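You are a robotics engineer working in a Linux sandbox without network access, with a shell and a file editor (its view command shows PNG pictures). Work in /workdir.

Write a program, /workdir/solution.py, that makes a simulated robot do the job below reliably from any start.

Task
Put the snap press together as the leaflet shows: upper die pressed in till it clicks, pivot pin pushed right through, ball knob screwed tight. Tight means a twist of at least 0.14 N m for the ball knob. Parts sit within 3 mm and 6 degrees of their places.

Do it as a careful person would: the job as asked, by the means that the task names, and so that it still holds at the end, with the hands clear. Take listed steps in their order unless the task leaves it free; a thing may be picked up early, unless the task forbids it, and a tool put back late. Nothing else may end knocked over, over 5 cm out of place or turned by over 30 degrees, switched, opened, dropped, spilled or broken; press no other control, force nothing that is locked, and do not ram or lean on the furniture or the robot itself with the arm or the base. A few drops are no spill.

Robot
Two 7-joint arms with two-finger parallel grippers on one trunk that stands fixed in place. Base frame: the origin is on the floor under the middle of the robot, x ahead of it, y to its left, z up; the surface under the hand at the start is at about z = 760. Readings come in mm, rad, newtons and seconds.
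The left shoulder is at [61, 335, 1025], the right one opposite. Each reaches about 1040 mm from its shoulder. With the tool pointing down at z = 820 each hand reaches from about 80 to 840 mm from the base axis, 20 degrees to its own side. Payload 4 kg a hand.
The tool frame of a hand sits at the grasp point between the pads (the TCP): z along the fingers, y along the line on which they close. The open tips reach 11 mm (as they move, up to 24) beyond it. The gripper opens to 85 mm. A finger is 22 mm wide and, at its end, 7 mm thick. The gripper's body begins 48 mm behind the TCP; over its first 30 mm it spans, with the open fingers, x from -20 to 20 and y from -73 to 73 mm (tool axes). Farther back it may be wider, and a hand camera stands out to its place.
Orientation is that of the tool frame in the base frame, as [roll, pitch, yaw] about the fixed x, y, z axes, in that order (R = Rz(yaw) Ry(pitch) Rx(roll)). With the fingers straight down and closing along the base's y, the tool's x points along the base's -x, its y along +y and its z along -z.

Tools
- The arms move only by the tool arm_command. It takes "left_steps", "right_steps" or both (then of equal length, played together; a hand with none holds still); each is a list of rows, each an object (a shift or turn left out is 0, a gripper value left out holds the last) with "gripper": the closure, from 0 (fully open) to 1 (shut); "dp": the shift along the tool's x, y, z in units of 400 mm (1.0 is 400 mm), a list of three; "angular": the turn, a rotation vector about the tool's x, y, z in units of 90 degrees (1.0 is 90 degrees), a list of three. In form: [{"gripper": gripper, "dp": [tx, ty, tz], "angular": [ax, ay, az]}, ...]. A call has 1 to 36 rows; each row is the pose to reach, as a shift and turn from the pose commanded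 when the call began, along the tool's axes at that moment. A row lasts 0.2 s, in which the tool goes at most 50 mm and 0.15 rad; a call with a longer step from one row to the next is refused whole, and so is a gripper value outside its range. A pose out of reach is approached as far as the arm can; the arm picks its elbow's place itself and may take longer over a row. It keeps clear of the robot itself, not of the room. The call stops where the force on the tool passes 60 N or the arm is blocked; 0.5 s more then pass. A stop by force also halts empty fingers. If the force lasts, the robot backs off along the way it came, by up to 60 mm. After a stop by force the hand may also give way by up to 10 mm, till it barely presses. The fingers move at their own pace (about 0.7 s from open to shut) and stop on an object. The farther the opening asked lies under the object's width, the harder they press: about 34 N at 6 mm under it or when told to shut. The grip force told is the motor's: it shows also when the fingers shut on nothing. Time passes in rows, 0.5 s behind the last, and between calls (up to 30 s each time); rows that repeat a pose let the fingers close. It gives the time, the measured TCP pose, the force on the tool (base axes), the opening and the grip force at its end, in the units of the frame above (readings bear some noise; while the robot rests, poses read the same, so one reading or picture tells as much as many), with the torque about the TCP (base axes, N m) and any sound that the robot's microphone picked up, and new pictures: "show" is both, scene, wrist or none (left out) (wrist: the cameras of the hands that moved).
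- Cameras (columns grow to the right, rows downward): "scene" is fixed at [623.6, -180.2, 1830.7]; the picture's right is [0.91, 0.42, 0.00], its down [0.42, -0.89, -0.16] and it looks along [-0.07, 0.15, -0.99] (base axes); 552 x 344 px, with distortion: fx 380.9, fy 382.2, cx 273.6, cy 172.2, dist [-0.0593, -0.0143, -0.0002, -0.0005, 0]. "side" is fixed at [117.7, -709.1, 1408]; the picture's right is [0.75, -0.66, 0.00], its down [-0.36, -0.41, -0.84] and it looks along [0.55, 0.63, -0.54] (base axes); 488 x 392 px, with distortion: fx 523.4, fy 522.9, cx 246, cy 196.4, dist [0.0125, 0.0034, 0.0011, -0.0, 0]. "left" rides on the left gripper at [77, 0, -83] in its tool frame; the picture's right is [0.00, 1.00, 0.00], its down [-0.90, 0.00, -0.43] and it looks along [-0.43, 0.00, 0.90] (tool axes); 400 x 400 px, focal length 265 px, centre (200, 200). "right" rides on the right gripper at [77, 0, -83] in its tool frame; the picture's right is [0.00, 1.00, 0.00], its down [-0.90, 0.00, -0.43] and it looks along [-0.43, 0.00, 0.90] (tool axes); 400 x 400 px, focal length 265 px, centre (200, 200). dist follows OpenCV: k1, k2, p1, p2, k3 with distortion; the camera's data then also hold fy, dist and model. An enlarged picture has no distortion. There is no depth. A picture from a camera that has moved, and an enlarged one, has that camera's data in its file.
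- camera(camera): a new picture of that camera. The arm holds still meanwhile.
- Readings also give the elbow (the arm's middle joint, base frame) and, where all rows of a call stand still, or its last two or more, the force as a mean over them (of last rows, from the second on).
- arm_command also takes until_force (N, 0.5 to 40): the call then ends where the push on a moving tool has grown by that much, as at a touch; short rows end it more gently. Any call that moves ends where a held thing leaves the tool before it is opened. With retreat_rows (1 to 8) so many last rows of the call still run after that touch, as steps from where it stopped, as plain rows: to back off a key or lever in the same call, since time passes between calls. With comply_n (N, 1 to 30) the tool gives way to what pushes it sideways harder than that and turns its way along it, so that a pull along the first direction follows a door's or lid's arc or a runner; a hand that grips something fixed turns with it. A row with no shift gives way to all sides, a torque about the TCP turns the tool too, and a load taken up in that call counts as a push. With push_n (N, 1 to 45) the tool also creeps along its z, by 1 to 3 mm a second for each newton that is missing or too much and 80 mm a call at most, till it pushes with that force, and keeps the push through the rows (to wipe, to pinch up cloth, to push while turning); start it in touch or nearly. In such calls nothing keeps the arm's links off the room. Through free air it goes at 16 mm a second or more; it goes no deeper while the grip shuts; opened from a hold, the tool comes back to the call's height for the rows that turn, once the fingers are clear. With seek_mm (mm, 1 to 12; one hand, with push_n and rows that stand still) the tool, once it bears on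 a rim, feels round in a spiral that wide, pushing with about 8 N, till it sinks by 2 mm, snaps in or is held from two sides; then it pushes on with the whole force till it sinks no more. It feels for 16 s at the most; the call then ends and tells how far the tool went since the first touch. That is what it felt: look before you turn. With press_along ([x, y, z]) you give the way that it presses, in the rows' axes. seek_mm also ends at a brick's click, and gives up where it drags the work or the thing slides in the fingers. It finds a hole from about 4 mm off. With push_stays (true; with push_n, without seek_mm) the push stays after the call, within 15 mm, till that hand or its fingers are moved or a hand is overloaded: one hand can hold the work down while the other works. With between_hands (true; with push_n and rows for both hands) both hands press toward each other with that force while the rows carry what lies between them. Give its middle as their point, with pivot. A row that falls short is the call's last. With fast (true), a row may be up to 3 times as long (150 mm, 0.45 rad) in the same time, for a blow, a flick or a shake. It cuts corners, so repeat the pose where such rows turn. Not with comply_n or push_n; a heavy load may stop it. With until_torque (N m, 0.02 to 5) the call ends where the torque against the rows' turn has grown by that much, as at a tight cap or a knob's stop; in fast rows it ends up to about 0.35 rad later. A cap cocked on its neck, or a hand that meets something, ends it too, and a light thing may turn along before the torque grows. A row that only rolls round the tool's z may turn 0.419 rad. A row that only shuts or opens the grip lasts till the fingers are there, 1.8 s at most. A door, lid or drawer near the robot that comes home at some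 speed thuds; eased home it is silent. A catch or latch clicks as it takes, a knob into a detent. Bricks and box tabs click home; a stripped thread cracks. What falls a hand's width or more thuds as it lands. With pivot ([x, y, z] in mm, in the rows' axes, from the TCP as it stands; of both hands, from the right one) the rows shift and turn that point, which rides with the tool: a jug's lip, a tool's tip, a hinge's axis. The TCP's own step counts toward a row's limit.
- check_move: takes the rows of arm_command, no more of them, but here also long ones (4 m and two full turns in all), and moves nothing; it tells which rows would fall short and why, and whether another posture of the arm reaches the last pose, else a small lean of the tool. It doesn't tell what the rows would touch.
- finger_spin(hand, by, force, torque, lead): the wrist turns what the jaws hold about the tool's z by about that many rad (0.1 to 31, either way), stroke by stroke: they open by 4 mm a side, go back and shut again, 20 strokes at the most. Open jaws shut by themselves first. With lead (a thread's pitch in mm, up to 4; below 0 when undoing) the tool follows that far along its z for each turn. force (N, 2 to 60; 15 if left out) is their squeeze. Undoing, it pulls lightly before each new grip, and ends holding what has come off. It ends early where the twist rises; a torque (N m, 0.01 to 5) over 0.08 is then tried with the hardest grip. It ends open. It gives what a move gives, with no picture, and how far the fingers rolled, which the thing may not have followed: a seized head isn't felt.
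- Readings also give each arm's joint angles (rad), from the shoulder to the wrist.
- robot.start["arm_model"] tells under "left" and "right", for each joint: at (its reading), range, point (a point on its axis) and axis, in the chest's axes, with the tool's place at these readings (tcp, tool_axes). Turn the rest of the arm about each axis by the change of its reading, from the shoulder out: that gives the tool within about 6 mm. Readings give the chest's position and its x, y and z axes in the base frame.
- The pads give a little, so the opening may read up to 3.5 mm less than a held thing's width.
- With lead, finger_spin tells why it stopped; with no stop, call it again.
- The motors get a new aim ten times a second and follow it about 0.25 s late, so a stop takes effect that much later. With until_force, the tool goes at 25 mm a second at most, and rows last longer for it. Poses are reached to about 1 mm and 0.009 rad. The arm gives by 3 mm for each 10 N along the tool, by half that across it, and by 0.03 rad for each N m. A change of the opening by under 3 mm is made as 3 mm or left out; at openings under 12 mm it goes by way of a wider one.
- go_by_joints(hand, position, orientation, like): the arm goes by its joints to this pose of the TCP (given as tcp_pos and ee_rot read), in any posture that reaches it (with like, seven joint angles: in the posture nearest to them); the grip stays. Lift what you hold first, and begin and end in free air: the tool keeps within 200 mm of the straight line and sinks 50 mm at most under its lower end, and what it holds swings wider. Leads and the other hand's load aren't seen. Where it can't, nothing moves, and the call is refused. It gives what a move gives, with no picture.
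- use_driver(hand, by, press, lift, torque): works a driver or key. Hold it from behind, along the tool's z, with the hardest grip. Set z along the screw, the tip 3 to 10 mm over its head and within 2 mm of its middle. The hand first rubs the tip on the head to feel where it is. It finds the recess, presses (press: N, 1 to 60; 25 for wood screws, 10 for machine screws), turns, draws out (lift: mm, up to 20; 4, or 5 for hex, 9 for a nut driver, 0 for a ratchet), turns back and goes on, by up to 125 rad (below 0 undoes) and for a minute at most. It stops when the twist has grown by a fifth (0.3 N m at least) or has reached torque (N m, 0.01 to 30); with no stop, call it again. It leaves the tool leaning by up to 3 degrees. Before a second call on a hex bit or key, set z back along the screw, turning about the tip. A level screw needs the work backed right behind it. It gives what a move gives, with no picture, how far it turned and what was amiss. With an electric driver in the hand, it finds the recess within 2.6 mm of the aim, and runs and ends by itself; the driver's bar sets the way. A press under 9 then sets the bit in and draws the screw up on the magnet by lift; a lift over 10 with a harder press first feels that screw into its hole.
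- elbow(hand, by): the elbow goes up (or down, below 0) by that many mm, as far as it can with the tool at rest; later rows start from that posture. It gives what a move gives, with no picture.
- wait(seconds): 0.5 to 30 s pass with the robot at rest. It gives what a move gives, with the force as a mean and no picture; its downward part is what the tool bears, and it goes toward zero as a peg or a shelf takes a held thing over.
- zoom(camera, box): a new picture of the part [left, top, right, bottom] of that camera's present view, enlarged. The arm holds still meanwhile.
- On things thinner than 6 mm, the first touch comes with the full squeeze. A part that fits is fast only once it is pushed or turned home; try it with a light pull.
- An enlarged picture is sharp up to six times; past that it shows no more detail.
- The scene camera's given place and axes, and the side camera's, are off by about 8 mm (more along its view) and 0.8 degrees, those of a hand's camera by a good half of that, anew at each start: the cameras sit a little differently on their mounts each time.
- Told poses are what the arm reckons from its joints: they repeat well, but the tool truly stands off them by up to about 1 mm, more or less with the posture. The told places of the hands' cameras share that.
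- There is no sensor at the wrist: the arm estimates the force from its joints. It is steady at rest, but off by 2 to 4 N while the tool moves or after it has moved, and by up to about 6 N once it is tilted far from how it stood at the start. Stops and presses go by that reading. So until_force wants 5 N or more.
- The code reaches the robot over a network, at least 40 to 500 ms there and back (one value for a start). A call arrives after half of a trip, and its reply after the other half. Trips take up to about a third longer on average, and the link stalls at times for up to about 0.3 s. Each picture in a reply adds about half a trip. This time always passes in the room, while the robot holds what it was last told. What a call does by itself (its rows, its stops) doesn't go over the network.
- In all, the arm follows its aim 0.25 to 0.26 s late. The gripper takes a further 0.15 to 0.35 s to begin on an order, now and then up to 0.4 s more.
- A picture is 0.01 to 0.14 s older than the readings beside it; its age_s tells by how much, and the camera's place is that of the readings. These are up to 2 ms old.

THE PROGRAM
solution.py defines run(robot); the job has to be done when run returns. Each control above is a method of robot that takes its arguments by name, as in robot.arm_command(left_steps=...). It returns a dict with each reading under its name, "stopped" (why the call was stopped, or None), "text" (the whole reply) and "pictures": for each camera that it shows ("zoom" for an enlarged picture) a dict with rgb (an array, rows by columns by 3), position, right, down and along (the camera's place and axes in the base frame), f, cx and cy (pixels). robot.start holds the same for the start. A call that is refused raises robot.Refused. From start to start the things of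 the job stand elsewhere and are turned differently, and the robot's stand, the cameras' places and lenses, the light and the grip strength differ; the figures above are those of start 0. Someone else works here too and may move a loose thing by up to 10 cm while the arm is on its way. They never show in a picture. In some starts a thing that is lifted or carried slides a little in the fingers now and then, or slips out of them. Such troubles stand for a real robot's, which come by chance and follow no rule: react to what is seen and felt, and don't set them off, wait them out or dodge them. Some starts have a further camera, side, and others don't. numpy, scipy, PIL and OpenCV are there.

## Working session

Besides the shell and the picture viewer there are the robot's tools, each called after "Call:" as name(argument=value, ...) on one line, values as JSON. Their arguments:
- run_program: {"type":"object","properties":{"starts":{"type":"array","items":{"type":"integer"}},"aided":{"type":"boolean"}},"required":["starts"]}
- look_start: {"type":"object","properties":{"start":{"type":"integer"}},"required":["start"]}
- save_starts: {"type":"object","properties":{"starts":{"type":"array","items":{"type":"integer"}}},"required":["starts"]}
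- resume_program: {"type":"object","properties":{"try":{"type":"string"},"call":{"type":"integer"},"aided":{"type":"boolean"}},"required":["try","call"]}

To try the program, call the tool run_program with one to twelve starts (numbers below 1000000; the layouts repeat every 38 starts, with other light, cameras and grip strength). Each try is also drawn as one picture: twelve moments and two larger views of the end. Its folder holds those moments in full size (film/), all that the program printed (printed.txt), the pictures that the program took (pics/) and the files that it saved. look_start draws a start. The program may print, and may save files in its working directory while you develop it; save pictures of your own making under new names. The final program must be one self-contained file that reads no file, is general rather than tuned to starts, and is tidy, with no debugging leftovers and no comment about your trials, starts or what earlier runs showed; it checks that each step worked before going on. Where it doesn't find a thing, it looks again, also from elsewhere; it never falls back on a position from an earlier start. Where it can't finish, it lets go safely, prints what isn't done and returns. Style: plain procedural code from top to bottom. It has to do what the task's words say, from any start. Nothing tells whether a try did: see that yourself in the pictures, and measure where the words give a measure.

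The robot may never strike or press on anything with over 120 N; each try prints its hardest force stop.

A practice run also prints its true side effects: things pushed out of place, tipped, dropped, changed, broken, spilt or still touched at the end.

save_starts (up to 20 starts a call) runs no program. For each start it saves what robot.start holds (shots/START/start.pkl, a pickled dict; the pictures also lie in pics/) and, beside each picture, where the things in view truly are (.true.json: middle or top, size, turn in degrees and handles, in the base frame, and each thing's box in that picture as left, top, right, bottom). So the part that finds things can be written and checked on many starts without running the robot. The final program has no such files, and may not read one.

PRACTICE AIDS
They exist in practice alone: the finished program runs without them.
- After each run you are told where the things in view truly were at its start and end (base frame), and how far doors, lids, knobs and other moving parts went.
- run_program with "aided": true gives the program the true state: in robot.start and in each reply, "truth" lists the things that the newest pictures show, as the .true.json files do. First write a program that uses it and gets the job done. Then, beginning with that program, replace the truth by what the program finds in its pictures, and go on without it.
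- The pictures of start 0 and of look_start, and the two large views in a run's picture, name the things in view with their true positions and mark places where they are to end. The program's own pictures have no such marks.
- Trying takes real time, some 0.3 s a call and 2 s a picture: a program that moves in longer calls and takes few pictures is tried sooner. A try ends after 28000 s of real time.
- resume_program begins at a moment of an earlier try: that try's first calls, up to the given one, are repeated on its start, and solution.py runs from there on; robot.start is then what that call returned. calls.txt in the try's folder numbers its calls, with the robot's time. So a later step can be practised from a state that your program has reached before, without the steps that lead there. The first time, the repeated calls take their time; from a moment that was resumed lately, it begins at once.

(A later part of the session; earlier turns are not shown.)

View /tmp/a.png

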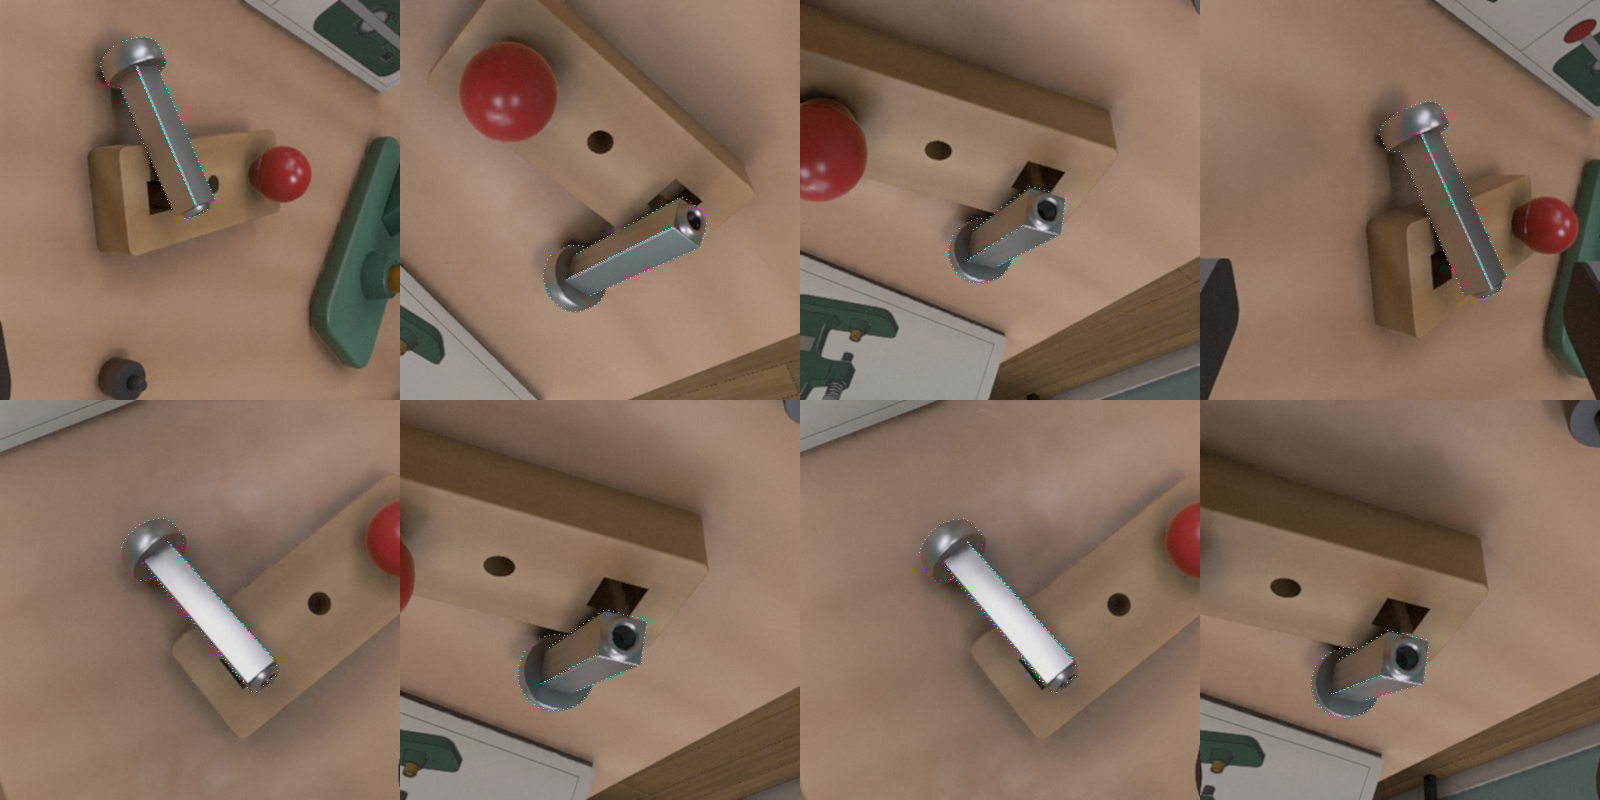

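```bash
cd /workdir/dev; wc -l *.py; cat b.sh; cat p1_shapes.py
```

```text
     9 an.py
    47 base0.py
    37 c1.py
   108 dbg.py
    42 dims.py
    18 e1.py
    18 e2.py
    35 e3.py
    29 e4.py
     4 ed.py
    49 feas.py
    25 kin0.py
    17 m1.py
    39 m2.py
    11 m3.py
   118 meas.py
    34 off.py
   207 p1_shapes.py
   416 p2_arm.py
   135 p3a_take.py
   425 p3b_see.py
   185 p3c_find.py
   181 p4_plan.py
   370 p5_job.py
    24 rect.py
    15 t1.py
    10 t2.py
    20 t46.py
    45 x0.py
    78 x0_old.py
    48 x1.py
    53 x2.py
    38 x3.py
    14 x4.py
    34 x5.py
    40 x6.py
    13 x7.py
    25 x8.py
    15 x9.py
    20 xm.py
  3051 total
#!/bin/bash
# b.sh            : development build;  b.sh RUN CALL : build that resumes from runs/RUN/state_CALL.pkl;  b.sh final
cd /workdir/dev; F="p1_shapes.py p2_arm.py p3a_take.py p3b_see.py p3c_find.py p4_plan.py p5_job.py"
if [ "$1" = final ]; then cat $F > ../solution.py; exit; fi
cat $F dbg.py > ../solution.py
if [ -n "$1" ]; then echo "STATE = '$(base64 -w0 ../runs/$1/state_$2.pkl)'; CALL = $2" >> ../solution.py; fi
if [ -n "$3" ]; then cat $3 >> ../solution.py; fi
python3 -m pyflakes ../solution.py 2>/dev/null; python3 -c "exec(open('../solution.py').read())"
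"""Put the snap press together as its leaflet shows.

Poses are 4 x 4 matrices, lengths are in mm. Every thing is a few convex solids; the same
solids serve to find it in the pictures and to keep the arms clear of it.
"""
import itertools

import cv2
import numpy as np
from scipy.sparse.csgraph import dijkstra
from scipy.spatial import ConvexHull
from scipy.spatial.distance import cdist
from scipy.spatial.transform import Rotation

TABLE = 760.0
HANDS = ("left", "right")
OTHER = {"left": "right", "right": "left"}
SIDE = {"left": 1, "right": -1}

link = {}      # the robot and its newest readings
arms = {}      # hand -> its kinematic model
eyes = {}      # camera -> correction of its told pose
things = {}    # name -> pose of each thing that stands on the table
fitted = {}    # name -> pose, in the frame's axes, of each part that is in the press
held = {}      # hand -> (name, pose in the tool's axes, width between the pads)
chance = np.random.default_rng(0)


class Setback(Exception):
    """A step went amiss and has to be taken up again."""


# ---------------------------------------------------------------- poses

inv = np.linalg.inv
norm = np.linalg.norm


def shift(x=0.0, y=0.0, z=0.0):
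    pose = np.eye(4)
    pose[:3, 3] = x, y, z
    return pose


def spin(vector):
    pose = np.eye(4)
    pose[:3, :3] = Rotation.from_rotvec(vector).as_matrix()
    return pose


def turn(axis, degrees):
    return spin(np.eye(3)["xyz".index(axis)] * np.radians(degrees))


def unit(vector):
    return vector / norm(vector, axis=-1, keepdims=True)


def placed(pose, points):
    """The points, carried by a pose or by each of a stack of poses."""
    return np.asarray(points, float) @ pose[..., :3, :3].swapaxes(-1, -2) + pose[..., None, :3, 3]


def rotation_of(pose):
    return Rotation.from_matrix(pose[..., :3, :3]).as_rotvec()


def heading(pose):
    return np.degrees(np.arctan2(pose[1, 0], pose[0, 0]))


def degrees_between(a, b):
    return np.degrees(np.arccos(np.clip(np.sum(a * b, -1), -1, 1)))


def raised(pose, height):
    return shift(z=height) @ pose


LEVEL, FLAT, DOWN = np.eye(4), turn("y", 90), turn("y", 180)


# ---------------------------------------------------------------- shapes

DIAGONALS = unit(np.array([d for d in itertools.product((-1.0, 0, 1), repeat=3) if any(d)]))
UP = (0, 0, 1)


def circle(radius, z, count=36):
    angle = np.arange(count) * 2 * np.pi / count
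    return np.c_[radius * np.cos(angle), radius * np.sin(angle), np.full(count, float(z))]


def lathe(*profile, count=36):
    return np.vstack([circle(radius, z, count) for radius, z in profile])


def grid(xs, ys, zs):
    return np.array(list(itertools.product(*map(np.atleast_1d, (xs, ys, zs)))), float)


def oblong(x0, x1, y0, y1, z):
    return np.array([(x0, y0, z), (x1, y0, z), (x1, y1, z), (x0, y1, z)], float)


def slab(core, radius, z0, z1, fillet):
    """A polygon grown by radius and drawn out along z, with rounded rims."""
    profile = [(radius - fillet * (1 - np.cos(a)), z) for a in np.radians([0, 30, 60, 90])
               for z in (z0 + fillet * (1 - np.sin(a)), z1 - fillet * (1 - np.sin(a)))]
    core = np.c_[np.array(core, float)[:, :2], np.zeros(len(core))]
    return (core[:, None] + lathe(*profile, count=24)).reshape(-1, 3)


def on_edge(points):
    """A shape drawn in x and y, stood up into x and z."""
    return points[:, [0, 2, 1]]


def solid(points):
    hull = ConvexHull(points)
    points = points[hull.vertices]
    normals = unit(np.unique(np.r_[hull.equations[:, :3], DIAGONALS].round(2), axis=0))
    low, high = points.min(0), points.max(0)
    return {"points": points, "normals": normals, "reach": (points @ normals.T).max(0), "low": low, "high": high,
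            "middle": np.r_[(low + high) / 2, 1], "radius": norm(points - (low + high) / 2, axis=1).max()}


def shape(solids, lines=()):
    """Convex solids, and closed lines (with the way that they face) that show on them."""
    solids = [solid(points) for points in solids]
    return {"solids": solids, "lines": lines, "corners": np.vstack([grid(*zip(piece["low"], piece["high"])) for piece in solids])}


# The frame's origin is on the table under the ram; x points to the column, -y to the pin's head.
ANVIL, GUIDE_TOP, FORK_FLOOR, FORK_TOP, CHEEK = 39.5, 151.8, 197.0, 223.0, 16.0
PIVOT = np.array([85.3, 0, 208.2])
STUD = -184.8
COLUMN_CORES = ([(19, 116.8), (75, 109), (75, 155.9), (19, 148.8)],
                [(59.3, 160), (65.6, 194), (108.3, 194), (111.6, 123), (69, 94), (55, 113)],
                [(68.5, 110), (71.5, 19), (123.7, 19), (111, 127)], [(56, 19), (75, 43), (90, 19)])
CHEEK_CORE = oblong(68.7, 107.4, 200.6, 219.4, 0)
LEVER_SIDE = np.array([(19, 11, 0), (19, -10.5, 0), (-105, -10.5, 0), (-178, 0, 0), (-178, 11, 0)], float)
BALL = [(17.8 * np.cos(a), 19 + 17.8 * np.sin(a)) for a in np.radians(np.linspace(-30, 88, 11))]

SHAPES = {
    "frame": shape(
        [slab(oblong(-52.5, 112.8, -27.6, 27.6, 0), 22.3, 1.6, 19.2, 3.4),
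         lathe((21.8, 19.2), (17.9, ANVIL)),
         slab(oblong(-12.6, 12.6, -12.6, 12.6, 0), 8.3, 112.2, GUIDE_TOP, 1.5),
         lathe((20.75, GUIDE_TOP), (20.75, 155), (20.25, 155.5)),
         *[on_edge(slab(core, 3, -15.8, 15.8, 3)) for core in COLUMN_CORES],
         on_edge(slab(CHEEK_CORE, 3.6, 7, CHEEK, 0.5)),
         on_edge(slab(CHEEK_CORE, 3.6, -CHEEK, -7, 0.5))],
        [(circle(4.7, ANVIL), UP), (circle(17.6, ANVIL), UP), (circle(17.9, 155.5), UP),
         (oblong(-8.4, 8.4, -8.4, 8.4, GUIDE_TOP), UP),
         (on_edge(circle(4.4, CHEEK)) + PIVOT, (0, 1, 0)), (on_edge(circle(4.4, -CHEEK)) + PIVOT, (0, -1, 0))]),
    "lower die": shape([lathe((11.5, 14.3), (11.9, 14.7), (11.9, 30.6), (11.5, 31)), lathe((4, 0), (4.7, 0.8), (4.7, 14.3))],
                       [(circle(11.5, 31), UP)]),
    "spring": shape([lathe((14.3, 0), (15.6, 1.3), (15.6, 30.7), (14.3, 32))]),
    "ram": shape([lathe((15, 80), (16.5, 81.5), (16.5, 90.2), (13.7, 93)),
                  np.r_[grid((-7.9, 7.9), (-7.9, 7.9), (2.5, 80)), oblong(-6, 6, -6, 6, 0)]],
                 [(circle(14.6, 93), UP)] + [(grid(7.9 * x, 7.9 * y, (2.5, 80)), (0.4 * x, 0.4 * y, 0)) for x in (-1, 1) for y in (-1, 1)]),
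    "upper die": shape([lathe((10.3, 0), (11, 0.7), (11, 14.8), (10.5, 15.3)), lathe((4, 15.3), (4, 23), (2.8, 24.5))],
                       [(circle(10.6, 15.3), UP)]),
    "lever": shape(
        [on_edge(np.r_[LEVER_SIDE + (0, 0, 5.8), LEVER_SIDE - (0, 0, 5.8)]),
         lathe((7.2, 0.5), (8.6, 2), (8.6, 10), (7.6, 11)) + (STUD, 0, 0),
         lathe((3.85, 11), (3.85, 22), (3.1, 23)) + (STUD, 0, 0)],
        [(oblong(-105, -14, -5.6, 5.6, 11), UP), (oblong(-14, 18.5, -5.6, 5.6, 11), UP),
         (grid((-178, -105), -5.6, 11), UP), (grid((-178, -105), 5.6, 11), UP),
         (on_edge(circle(4.2, 5.8)), (0, 1, 0)), (on_edge(circle(4.2, -5.8)), (0, -1, 0))]),
    "pin": shape([lathe((8.3, 0), (8.95, 0.7), (8.95, 10.9), (7.85, 12)), lathe((2.7, -38), (3.85, -35.3), (3.85, 0))]),
    "knob": shape([lathe((10.5, 0), *BALL)]),
    "rack": shape([slab(oblong(-64, 64, -22, 22, 0), 6, 0, 26, 0.5)], [(oblong(-69.5, 69.5, -27.5, 27.5, 26), UP)]),
    "rest": shape([grid((-75, 75), (-35, 35), (0, 8))] + [grid((x - 5.75, x + 5.75), (y - 3.75, y + 3.75), (8, 16)) for x in (-55, 55) for y in (-11, 11)],
                  [(oblong(-75, 75, -35, 35, 8), UP)]),
    "cradle": shape([grid((-20, 20), (-20, 20), (0, 19))]),
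    "leaflet": shape([np.r_[grid((-210, 210), -96, (0, 4)), grid((-210, 210), (54, 58), 265)], grid((-210, 210), (-90, 96), (0, 4))]),
}

SEATS = {
    "lower die": shift(z=25),
    "spring": shift(z=GUIDE_TOP),
    "ram": shift(z=FORK_FLOOR - 93),
    "upper die": shift(z=FORK_FLOOR - 93 - 15.3),
    "lever": shift(*PIVOT),
    "pin": shift(*PIVOT) @ shift(y=-CHEEK) @ turn("x", 90),
    "knob": shift(*PIVOT) @ shift(STUD, 0, 11),
}


def corners(name, pose):
    return placed(pose, SHAPES[name]["corners"])


def middle_of(name, pose):
    points = corners(name, LEVEL)
    return placed(pose, [(points.min(0) + points.max(0)) / 2])[0]


def scene(without=()):
    """All that stands on the table, as name -> pose."""
    poses = dict(things)
    poses.update({name: things["frame"] @ pose for name, pose in fitted.items()})
    return {name: pose for name, pose in poses.items() if name not in without}
```

```bash
cd /workdir/dev; cat p2_arm.py
```

```text
# ---------------------------------------------------------------- the robot's body

CAMERA = shift(77, 0, -83) @ turn("y", -25.45) @ turn("z", 90)
SWIVELS = np.radians([-40, -20, 0, 15, 30, 45, 60, 72, 84])


def tip(width):
    """How far the fingertips reach beyond the TCP at this opening."""
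    return np.sqrt(57 ** 2 - (width / 2 - 5.5) ** 2) - 33


def hand_balls(width):
    """The gripper as balls (x, y, z, radius) in the tool's axes."""
    y, z = width / 2, tip(width)
    knuckle, elbow = np.array([0, y + 23, z - 50]), np.array([0, 56 + width / 11, -66 - width / 4])
    finger = [(grid((-7.5, -2.5, 2.5, 7.5), y + 3.5, z - np.arange(3.5, 36, 5)), 3.5),
              (grid(0, y + 6.7, z - np.arange(11, 40, 6)), 7),
              (grid((-7, 7), y + np.array([7, 15, 23]), z - 46), 7.5),
              (np.linspace(knuckle, elbow, 4)[1:], 14)]
    finger += [(np.linspace((x, y + 7, z - 62), (x, 14, -76), 3), 8) for x in (-11.5, 11.5)]
    body = [(grid(0, (-22, 0, 22), (-69, -88)), 22), (circle(27, -112, 8), 14),
            (grid(0, 0, np.arange(-130, -260, -30)), 42), (grid(-42, (-5, 5), (-95, -112)), 17),
            (grid(82, (-4, 4), -99), 23), (grid(55, 0, -115), 12), (grid(60, (-30, 0, 30), -150), 25)]
    parts = finger + [(points * (1, -1, 1), radius) for points, radius in finger] + body
    return np.vstack([np.c_[points, np.full(len(points), radius)] for points, radius in parts])


def part_balls(name, pose):
    """A part as small balls along the edges of its solids' boxes."""
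    balls = []
    for piece in SHAPES[name]["solids"]:
        low, high = piece["low"], piece["high"]
        radius = min(high - low) / 2
        axes = [np.linspace(a + radius, b - radius, 1 + int((b - a - 1.5 * radius) // radius)) for a, b in zip(low, high)]
        centres = placed(pose, grid(*axes))
        balls.append(np.c_[centres, np.full(len(centres), radius * 1.2)])
    return np.vstack(balls)


def load_arm(model, chest):
    arm = {"at": np.array(model["at"]), "range": np.array(model["range"]), "axis": unit(np.array(model["axis"])),
           "point": np.array(model["point"]) + chest, "tool": shift(*(np.array(model["tcp"]) + chest))}
    arm["tool"][:3, :3] = Rotation.from_matrix(np.array(model["tool_axes"]).T).as_matrix()
    tool, points, axes = (value[0] for value in forward(arm, np.zeros(7)))
    arm.update(shoulder=points[1], lengths=np.diff(np.r_[points[[1, 3, 5], 2], tool[2, 3]]),
               signs=axes.sum(1).round(), upright=tool[:3, :3])
    return arm


def forward(arm, angles):
    """Tool poses, and points and axes of the joints, for a stack of postures."""
    angles = np.atleast_2d(angles)
    pose = np.tile(np.eye(4), (len(angles), 1, 1))
    points, axes = [], []
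    for point, axis, change in zip(arm["point"], arm["axis"], (angles - arm["at"]).T):
        points.append(pose[:, :3, :3] @ point + pose[:, :3, 3])
        axes.append(pose[:, :3, :3] @ axis)
        pose[:, :3, :3] = pose[:, :3, :3] @ Rotation.from_rotvec(change[:, None] * axis).as_matrix()
        pose[:, :3, 3] = points[-1] - pose[:, :3, :3] @ point
    return pose @ arm["tool"], np.stack(points, 1), np.stack(axes, 1)


def exact_postures(hand, poses, angles):
    """The postures next to the given ones that put the tool at the poses."""
    arm = arms[hand]
    for _ in range(12):
        tools, points, axes = forward(arm, angles)
        errors = np.c_[(poses[..., :3, 3] - tools[:, :3, 3]) / 300, rotation_of(poses @ inv(tools))]
        rates = np.concatenate([np.cross(axes, tools[:, None, :3, 3] - points) / 300, axes], 2)
        steps = (rates @ np.linalg.solve(rates.swapaxes(1, 2) @ rates + 1e-3 * np.eye(6), errors[..., None]))[..., 0]
        angles = np.clip(angles + steps / np.maximum(1, 2 * abs(steps).max(1, keepdims=True)), *(arm["range"] + (0.04, -0.04)).T)
    return angles


def ball_joint(rotation):
    """Both ways to make a rotation from turns about z, y and z."""
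    first = np.arctan2(rotation[..., 1, 2], rotation[..., 0, 2])
    second = np.arccos(np.clip(rotation[..., 2, 2], -1, 1))
    third = np.arctan2(rotation[..., 2, 1], -rotation[..., 2, 0])
    other = [first - np.copysign(np.pi, first), -second, third - np.copysign(np.pi, third)]
    return np.stack([first, second, third], -1), np.stack(other, -1)


def all_postures(hand, poses):
    """For each pose: angles [..., swivel, branch, 7], elbows, wrist, and whether it is in reach."""
    arm = arms[hand]
    upper, fore, last = arm["lengths"]
    wrist = (poses[..., :3, 3] - last * poses[..., :3, 2])[..., None, :]
    span = norm(wrist - arm["shoulder"], axis=-1, keepdims=True)
    along = (wrist - arm["shoulder"]) / span
    sideways = unit(np.cross(UP, along))
    out = np.cos(SWIVELS)[:, None] * np.cross(along, sideways) + SIDE[hand] * np.sin(SWIVELS)[:, None] * sideways
    cosine = np.clip((upper ** 2 + span ** 2 - fore ** 2) / (2 * upper * span), -0.9999, 0.9999)
    u = cosine * along + np.sqrt(1 - cosine ** 2) * out
    elbow = arm["shoulder"] + upper * u
    v = unit(wrist - elbow)
    hinge = np.cross(out, along)
    shoulders = ball_joint(np.stack([np.cross(hinge, u), hinge, u], -1))
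    wrists = ball_joint(np.stack([np.cross(hinge, v), hinge, v], -2) @ (poses[..., None, :3, :3] @ arm["upright"].T))
    bend = np.radians(degrees_between(u, v))[..., None]
    angles = np.stack([np.concatenate([s, bend, w], -1) for s in shoulders for w in wrists], -2)
    return angles * arm["signs"], elbow, wrist, span[..., 0, 0] < upper + fore - 6


def arm_balls(hand, elbow, wrist):
    """Upper arm and forearm as balls, with some room to spare."""
    shoulder = arms[hand]["shoulder"]
    centres = [shoulder + (elbow - shoulder) * t for t in (0.4, 0.55, 0.7, 0.85)]
    centres += [elbow + (wrist - elbow) * t for t in (0, 0.2, 0.4, 0.6, 0.8, 1)]
    return np.stack(centres, -2), np.array([62.0] * 5 + [56.0] * 5)


def tool_balls(hand):
    """The gripper as it is now, with what it holds."""
    balls = hand_balls(opening(hand))
    return np.r_[balls, part_balls(*held[hand][:2])] if hand in held else balls


def body_balls(hand, angles, balls):
    tools, points, _ = forward(arms[hand], angles)
    centres, radii = arm_balls(hand, points[:, 3], points[:, 5])
    return np.concatenate([centres, placed(tools, balls[:, :3])], 1), np.r_[radii, balls[:, 3]]


def room_gap(centres, radii, obstacles, far=40.0):
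    """The least gap between each set of balls and the table or the obstacles."""
    points = centres.reshape(-1, 3)
    radii = np.broadcast_to(radii, centres.shape[:-1]).ravel()
    gaps = np.minimum(points[:, 2] - TABLE - radii, far)
    for name, pose in obstacles.items():
        box = corners(name, pose)
        near = np.flatnonzero(points[:, 2] - radii - far < box[:, 2].max())
        near = near[np.maximum(box.min(0) - points[near], points[near] - box.max(0)).max(1) < radii[near] + far]
        local = placed(inv(pose), points[near])
        for piece in SHAPES[name]["solids"] if len(near) else ():
            close = np.maximum(piece["low"] - local, local - piece["high"]).max(1) - radii[near] < gaps[near]
            index = near[close]
            depth = (local[close] @ piece["normals"].T - piece["reach"]).max(1)
            gaps[index] = np.minimum(gaps[index], depth - radii[index])
    return gaps.reshape(centres.shape[:-1]).min(-1)


def ball_gap(centres, radii, others, far=40.0):
    """The least gap between each set of balls and some other balls (x, y, z, radius)."""
    points = centres.reshape(-1, 3)
    radii = np.broadcast_to(radii, centres.shape[:-1]).ravel()
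    gaps = np.full(len(points), far)
    for group in (others[others[:, 3] < 12], others[others[:, 3] >= 12]):
        if len(group):
            low, high = (group[:, :3] - group[:, 3:]).min(0), (group[:, :3] + group[:, 3:]).max(0)
            near = np.flatnonzero(np.maximum(low - points, points - high).max(1) < radii + far)
            gaps[near] = np.minimum(gaps[near], (cdist(points[near], group[:, :3]) - group[:, 3]).min(1) - radii[near])
    return gaps.reshape(centres.shape[:-1]).min(-1)


def robot_balls(hand, other_angles=None):
    """What this hand's arm must keep clear of: the trunk's post, both arms' feet and the other arm."""
    feet = [np.c_[grid(*arms[side]["shoulder"][:2], np.arange(780, 1050, 60)), np.full(5, 58)] for side in HANDS]
    post = np.c_[grid(0, 0, np.arange(780, 1700, 50)), np.full(19, 55)]
    other = OTHER[hand]
    centres, radii = body_balls(other, posture(other) if other_angles is None else other_angles, tool_balls(other))
    return np.vstack(feet + [post, np.c_[centres[0], radii]])


def wrist_share(poses, elbow, wrist):
    """The largest share of an upright load's moment that a motor of the wrist has to bear."""
    tool_z, forearm = poses[..., None, :3, 2], unit(wrist - elbow)
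    axes = np.stack([forearm, unit(np.cross(forearm, tool_z))])
    return abs((axes * np.cross(tool_z, UP)).sum(-1)).max(0)


def best_postures(hand, paths, obstacles, others, heavy=False):
    """For each path of tool poses, its easiest first posture and that one's strain (inf if there is none)."""
    angles, elbow, wrist, in_reach = all_postures(hand, paths)
    low, high = arms[hand]["range"].T
    margin = np.minimum(angles - low, high - angles).min(-1)
    centres, radii = arm_balls(hand, elbow, wrist)
    gap = np.minimum(room_gap(centres, radii, obstacles), ball_gap(centres, radii, others))[..., None]
    strain = (np.maximum(0, 0.5 - margin) * 4 + np.maximum(0, 0.6 - abs(angles[..., 5])) * 4
              + np.maximum(0, 0.75 - angles[..., 3]) * 4 + np.maximum(0, 30 - gap) / 30
              + 0.3 * abs(SWIVELS - 0.3)[:, None] + 0.3 * (angles[..., 1] < 0))
    strain += heavy * 20 * np.maximum(0, wrist_share(paths, elbow, wrist) - 0.5)[..., None]
    strain[(margin < 0.12) | (gap < 0) | ~in_reach[..., None, None]] = np.inf
    jumps = abs(np.diff(angles, axis=1)).max(-1).max(1, initial=0)
    strain = np.where(jumps < 1.2, strain.max(1) + 0.5 * jumps, np.inf).reshape(len(paths), -1)
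    first = angles[:, 0].reshape(len(paths), -1, 7)
    pick = (strain + 0.06 * abs(first - posture(hand)).sum(-1)).argmin(1)
    rows = np.arange(len(paths))
    return first[rows, pick], strain[rows, pick]


# ---------------------------------------------------------------- readings and moves

def call(control, **arguments):
    """Use a control of the robot; note its readings and sounds, and whether a hand has lost its part."""
    reply = getattr(link["robot"], control)(**arguments)
    link.update({key: value for key, value in reply.items() if key.startswith(HANDS)})
    link["heard"] += "".join(line for line in reply["text"].splitlines() if line.startswith("heard"))
    for hand, (name, carried, width) in list(held.items()):
        if opening(hand) < max(width - 5, 3):
            del held[hand]
            things[name] = shift(*middle_of(name, tool(hand) @ carried)[:2]) @ laid(name, LEVEL)
            raise Setback(f"the {name} slipped out of the fingers")
    return reply


def tool(hand):
    pose = shift(*link[hand + "_tcp_pos"])
    pose[:3, :3] = Rotation.from_euler("xyz", link[hand + "_ee_rot"]).as_matrix()
    return pose


def posture(hand):
    return np.array(link[hand + "_joint angles"])


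def opening(hand):
    return link[hand + "_opening"]


def force(hand):
    return np.array(link[hand + "_ft_force"])


def torque(hand):
    return np.array(link[hand + "_wrist_torque"])


def row(change):
    return {"dp": list(change[:3, 3] / 400), "angular": list(rotation_of(change) * 2 / np.pi)}


def jaws(width):
    return {"gripper": float(np.clip(1 - width / 85, 0, 1))}


def follow(hand, changes, **options):
    """Move the tool through poses given in its own axes, one in each row."""
    return call("arm_command", **{hand + "_steps": [row(change) for change in changes]}, **options)


def glide(hand, goal, step, **options):
    """Move the tool straight to the goal, by about step mm a row."""
    change = inv(tool(hand)) @ goal
    way, angle = change[:3, 3], rotation_of(change)
    count = int(np.clip(np.ceil(max(norm(way) / step, norm(angle) / min(0.09, step / 100))), 1, 36))
    return follow(hand, [shift(*way * t) @ spin(angle * t) for t in np.arange(1, count + 1) / count], **options)


def short_of(hand, goal):
    return norm(tool(hand)[:3, 3] - goal[:3, 3])


def settle(hand, goal, within=2.0):
    """Move straight to the goal through free air, and correct till the tool is there."""
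    for _ in range(5):
        if glide(hand, goal, 10)["stopped"]:
            raise Setback(f"the {hand} arm was stopped on its way")
        if short_of(hand, goal) < within and norm(rotation_of(inv(goal) @ tool(hand))) < within / 50:
            return
    if short_of(hand, goal) > within + 3:
        raise Setback(f"the {hand} arm fell short")


def ease(hand, goal, step, limit=8):
    """Move straight to the goal till something resists; gives how far short of it the tool is."""
    for _ in range(4):
        before = short_of(hand, goal)
        if not glide(hand, goal, step, until_force=limit)["stopped"] or not 1.5 < short_of(hand, goal) < before - 3:
            break
    return short_of(hand, goal)


def set_jaws(hand, width):
    call("arm_command", **{hand + "_steps": [jaws(width)] * 2})
    return opening(hand)


def fall_risk(hand, angles, goal):
    """How badly the held part would fare if it fell from these postures: from high up, askew, or near the table's edge."""
    name, carried, _ = held[hand]
    poses = forward(arms[hand], np.vstack([angles, goal]))[0] @ carried
    height = placed(poses, corners(name, LEVEL))[..., 2].min(1) - TABLE
    borders = ConvexHull(link["places"]).equations
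    outside = np.maximum(0, (poses[:, :2, 3] @ borders[:, :2].T + borders[:, 2]).max(1))
    return (height / 40 + outside / 25 + degrees_between(poses[:, 2, :3], poses[-1, 2, :3]) / 50)[:-1]


def low_postures(hand, start, goal, count=70):
    """Postures between start and goal that have the held part just over the table, as upright as it is at the goal."""
    carried, balls = held[hand][1], tool_balls(hand)
    shares = chance.uniform(-0.15, 1.15, (count, 1)).clip(0, 1)
    angles = start + shares * (goal - start)
    first, last = forward(arms[hand], [start, goal])[0] @ carried
    parts = forward(arms[hand], angles)[0] @ carried
    ups = parts[:, :3, :3] @ last[2, :3]
    righting = unit(np.cross(ups, UP) + 1e-9) * np.radians(degrees_between(ups, np.array(UP)))[:, None]
    parts[:, :3, :3] = Rotation.from_rotvec(righting).as_matrix() @ parts[:, :3, :3]
    parts[:, :3, 3] = first[:3, 3] + shares * (last - first)[:3, 3] + chance.normal(0, 55, (count, 3))
    tools = parts @ inv(carried)
    tools[:, 2, 3] += TABLE + 28 + chance.exponential(25, count) - (placed(tools, balls[:, :3])[..., 2] - balls[:, 3]).min(1)
    return exact_postures(hand, tools, angles)


def find_way(hand, start, goal, obstacles):
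    """Postures from start to goal between which the arm can swing freely, or None. A part is carried low."""
    balls, others = tool_balls(hand), robot_balls(hand)

    def gaps(angles):
        centres, radii = body_balls(hand, angles, balls)
        return np.minimum(room_gap(centres, radii, obstacles), ball_gap(centres, radii, others))

    ends = np.array([start, goal])
    end_gaps = gaps(ends)

    def free(angles):
        away = abs(angles[:, None] - ends).max(-1)
        return gaps(angles) >= np.minimum(24, (end_gaps - 2 + 40 * away).min(1))

    retreats = [raised(pose, up) @ shift(z=-back) for pose in forward(arms[hand], ends)[0]
                for up, back in ((25, 0), (70, 0), (0, 70), (160, 30), (280, 0))]
    nodes = np.vstack([exact_postures(hand, np.array(retreats), np.repeat(ends, 5, 0)),
                       start + chance.random((70, 1)) * (goal - start) + chance.normal(0, 0.45, (70, 7)),
                       low_postures(hand, start, goal) if hand in held else ends[:0]])
    nodes = np.clip(nodes, *(arms[hand]["range"] + (0.1, -0.1)).T)
    nodes = np.r_[ends, nodes[free(nodes)]]
    weights = (1.5, 1.5, 1, 1, 0.6, 0.6, 0.3)
    lengths = cdist(nodes * weights, nodes * weights) + 0.1
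    if hand in held:
        risks = fall_risk(hand, ((nodes + nodes[:, None]) / 2).reshape(-1, 7), goal).reshape(lengths.shape)
        lengths *= 1 + np.maximum(0, (4 * risks + risks.diagonal() + risks.diagonal()[:, None]) / 6)
    cleared = set()
    for _ in range(400):
        before = dijkstra(lengths, indices=1, return_predecessors=True)[1]
        if before[0] < 0:
            break
        way = [0]
        while way[-1] != 1:
            way.append(before[way[-1]])
        for a, b in zip(way, way[1:]):
            if (a, b) not in cleared:
                line = np.linspace(nodes[a], nodes[b], 3 + int(norm((nodes[a] - nodes[b]) * weights) / 0.04))
                if not (free(line[2::5]).all() and free(line).all()):
                    lengths[a, b] = lengths[b, a] = 0
                    break
                cleared.add((a, b))
        else:
            return nodes[way]
    return None


def short_swings(hand, start, goal):
    """Ends of swings so short that the tool's way in each is nearly straight, and slow if it holds a part."""
    middle = (start + goal) / 2
    a, b, c = forward(arms[hand], [start, middle, goal])[0][:, :3, 3]
    if norm(b - (a + c) / 2) < 18 and abs(goal - start).max() < 1.6 and (hand not in held or norm(c - a) < 70):
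        return [goal]
    return short_swings(hand, start, middle) + short_swings(hand, middle, goal)


def travel(hand, pose, angles):
    """Bring the tool to a pose in free air, in the given posture, round all that is in the way."""
    goal = exact_postures(hand, pose, angles)[0]
    for _ in range(4):
        way = find_way(hand, posture(hand), goal, scene())
        if way is None:
            continue
        stops = [stop for a, b in zip(way, way[1:]) for stop in short_swings(hand, a, b)]
        poses = list(forward(arms[hand], stops)[0][:-1]) + [pose]
        try:
            for stop, there in zip(stops, poses):
                reply = call("go_by_joints", hand=hand, position=list(there[:3, 3]), like=list(stop),
                             orientation=list(Rotation.from_matrix(there[:3, :3]).as_euler("xyz")))
                if reply["stopped"]:
                    break
            else:
                return True
        except link["robot"].Refused:
            continue
    return False


def rate_paths(hand, paths, bodies, obstacles, least, others, heavy=False):
    """Cost (inf if it can't be done) and first posture for each path of tool poses; bodies has the tool's balls at each pose."""
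    cost, angles = np.full(len(paths), np.inf), np.zeros((len(paths), 7))
    good = np.flatnonzero(all_postures(hand, paths)[3].all(1))
    gap = np.full(len(paths), np.inf)
    for k, balls in enumerate(bodies):
        centres = placed(paths[good, k], balls[:, :3])
        gap[good] = np.minimum(gap[good], room_gap(centres, balls[:, 3], obstacles, least + 6))
        gap[good] = np.minimum(gap[good], ball_gap(centres, balls[:, 3], others, least + 6))
        good = good[gap[good] > least]
    if len(good):
        angles[good], strain = best_postures(hand, paths[good], obstacles, others, heavy)
        cost[good] = strain + np.maximum(0, least + 5 - gap[good]) / 3
    return cost, angles


def go_to_best(hand, poses, extra):
    """Travel to the easiest of these poses and open the jaws, if empty, out of the camera's way; gives whether it got to one."""
    balls = tool_balls(hand) if hand in held else hand_balls(85)
    cost, angles = rate_paths(hand, poses[:, None], [balls], scene(), 18, robot_balls(hand))
    cost = cost + extra + 0.1 * abs(angles - posture(hand)).sum(1)
    there = any(travel(hand, poses[best], angles[best]) for best in np.argsort(cost)[:3] if np.isfinite(cost[best]))
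    if there and hand not in held and opening(hand) < 80:
        set_jaws(hand, 85)
    return there


def wake(robot):
    link.update(robot.start, robot=robot, heard="")
    for hand in HANDS:
        arms[hand] = load_arm(robot.start["arm_model"][hand], np.array(robot.start["chest position"]))
    eyes.update({camera: np.eye(4) for camera in robot.start["pictures"]})
```

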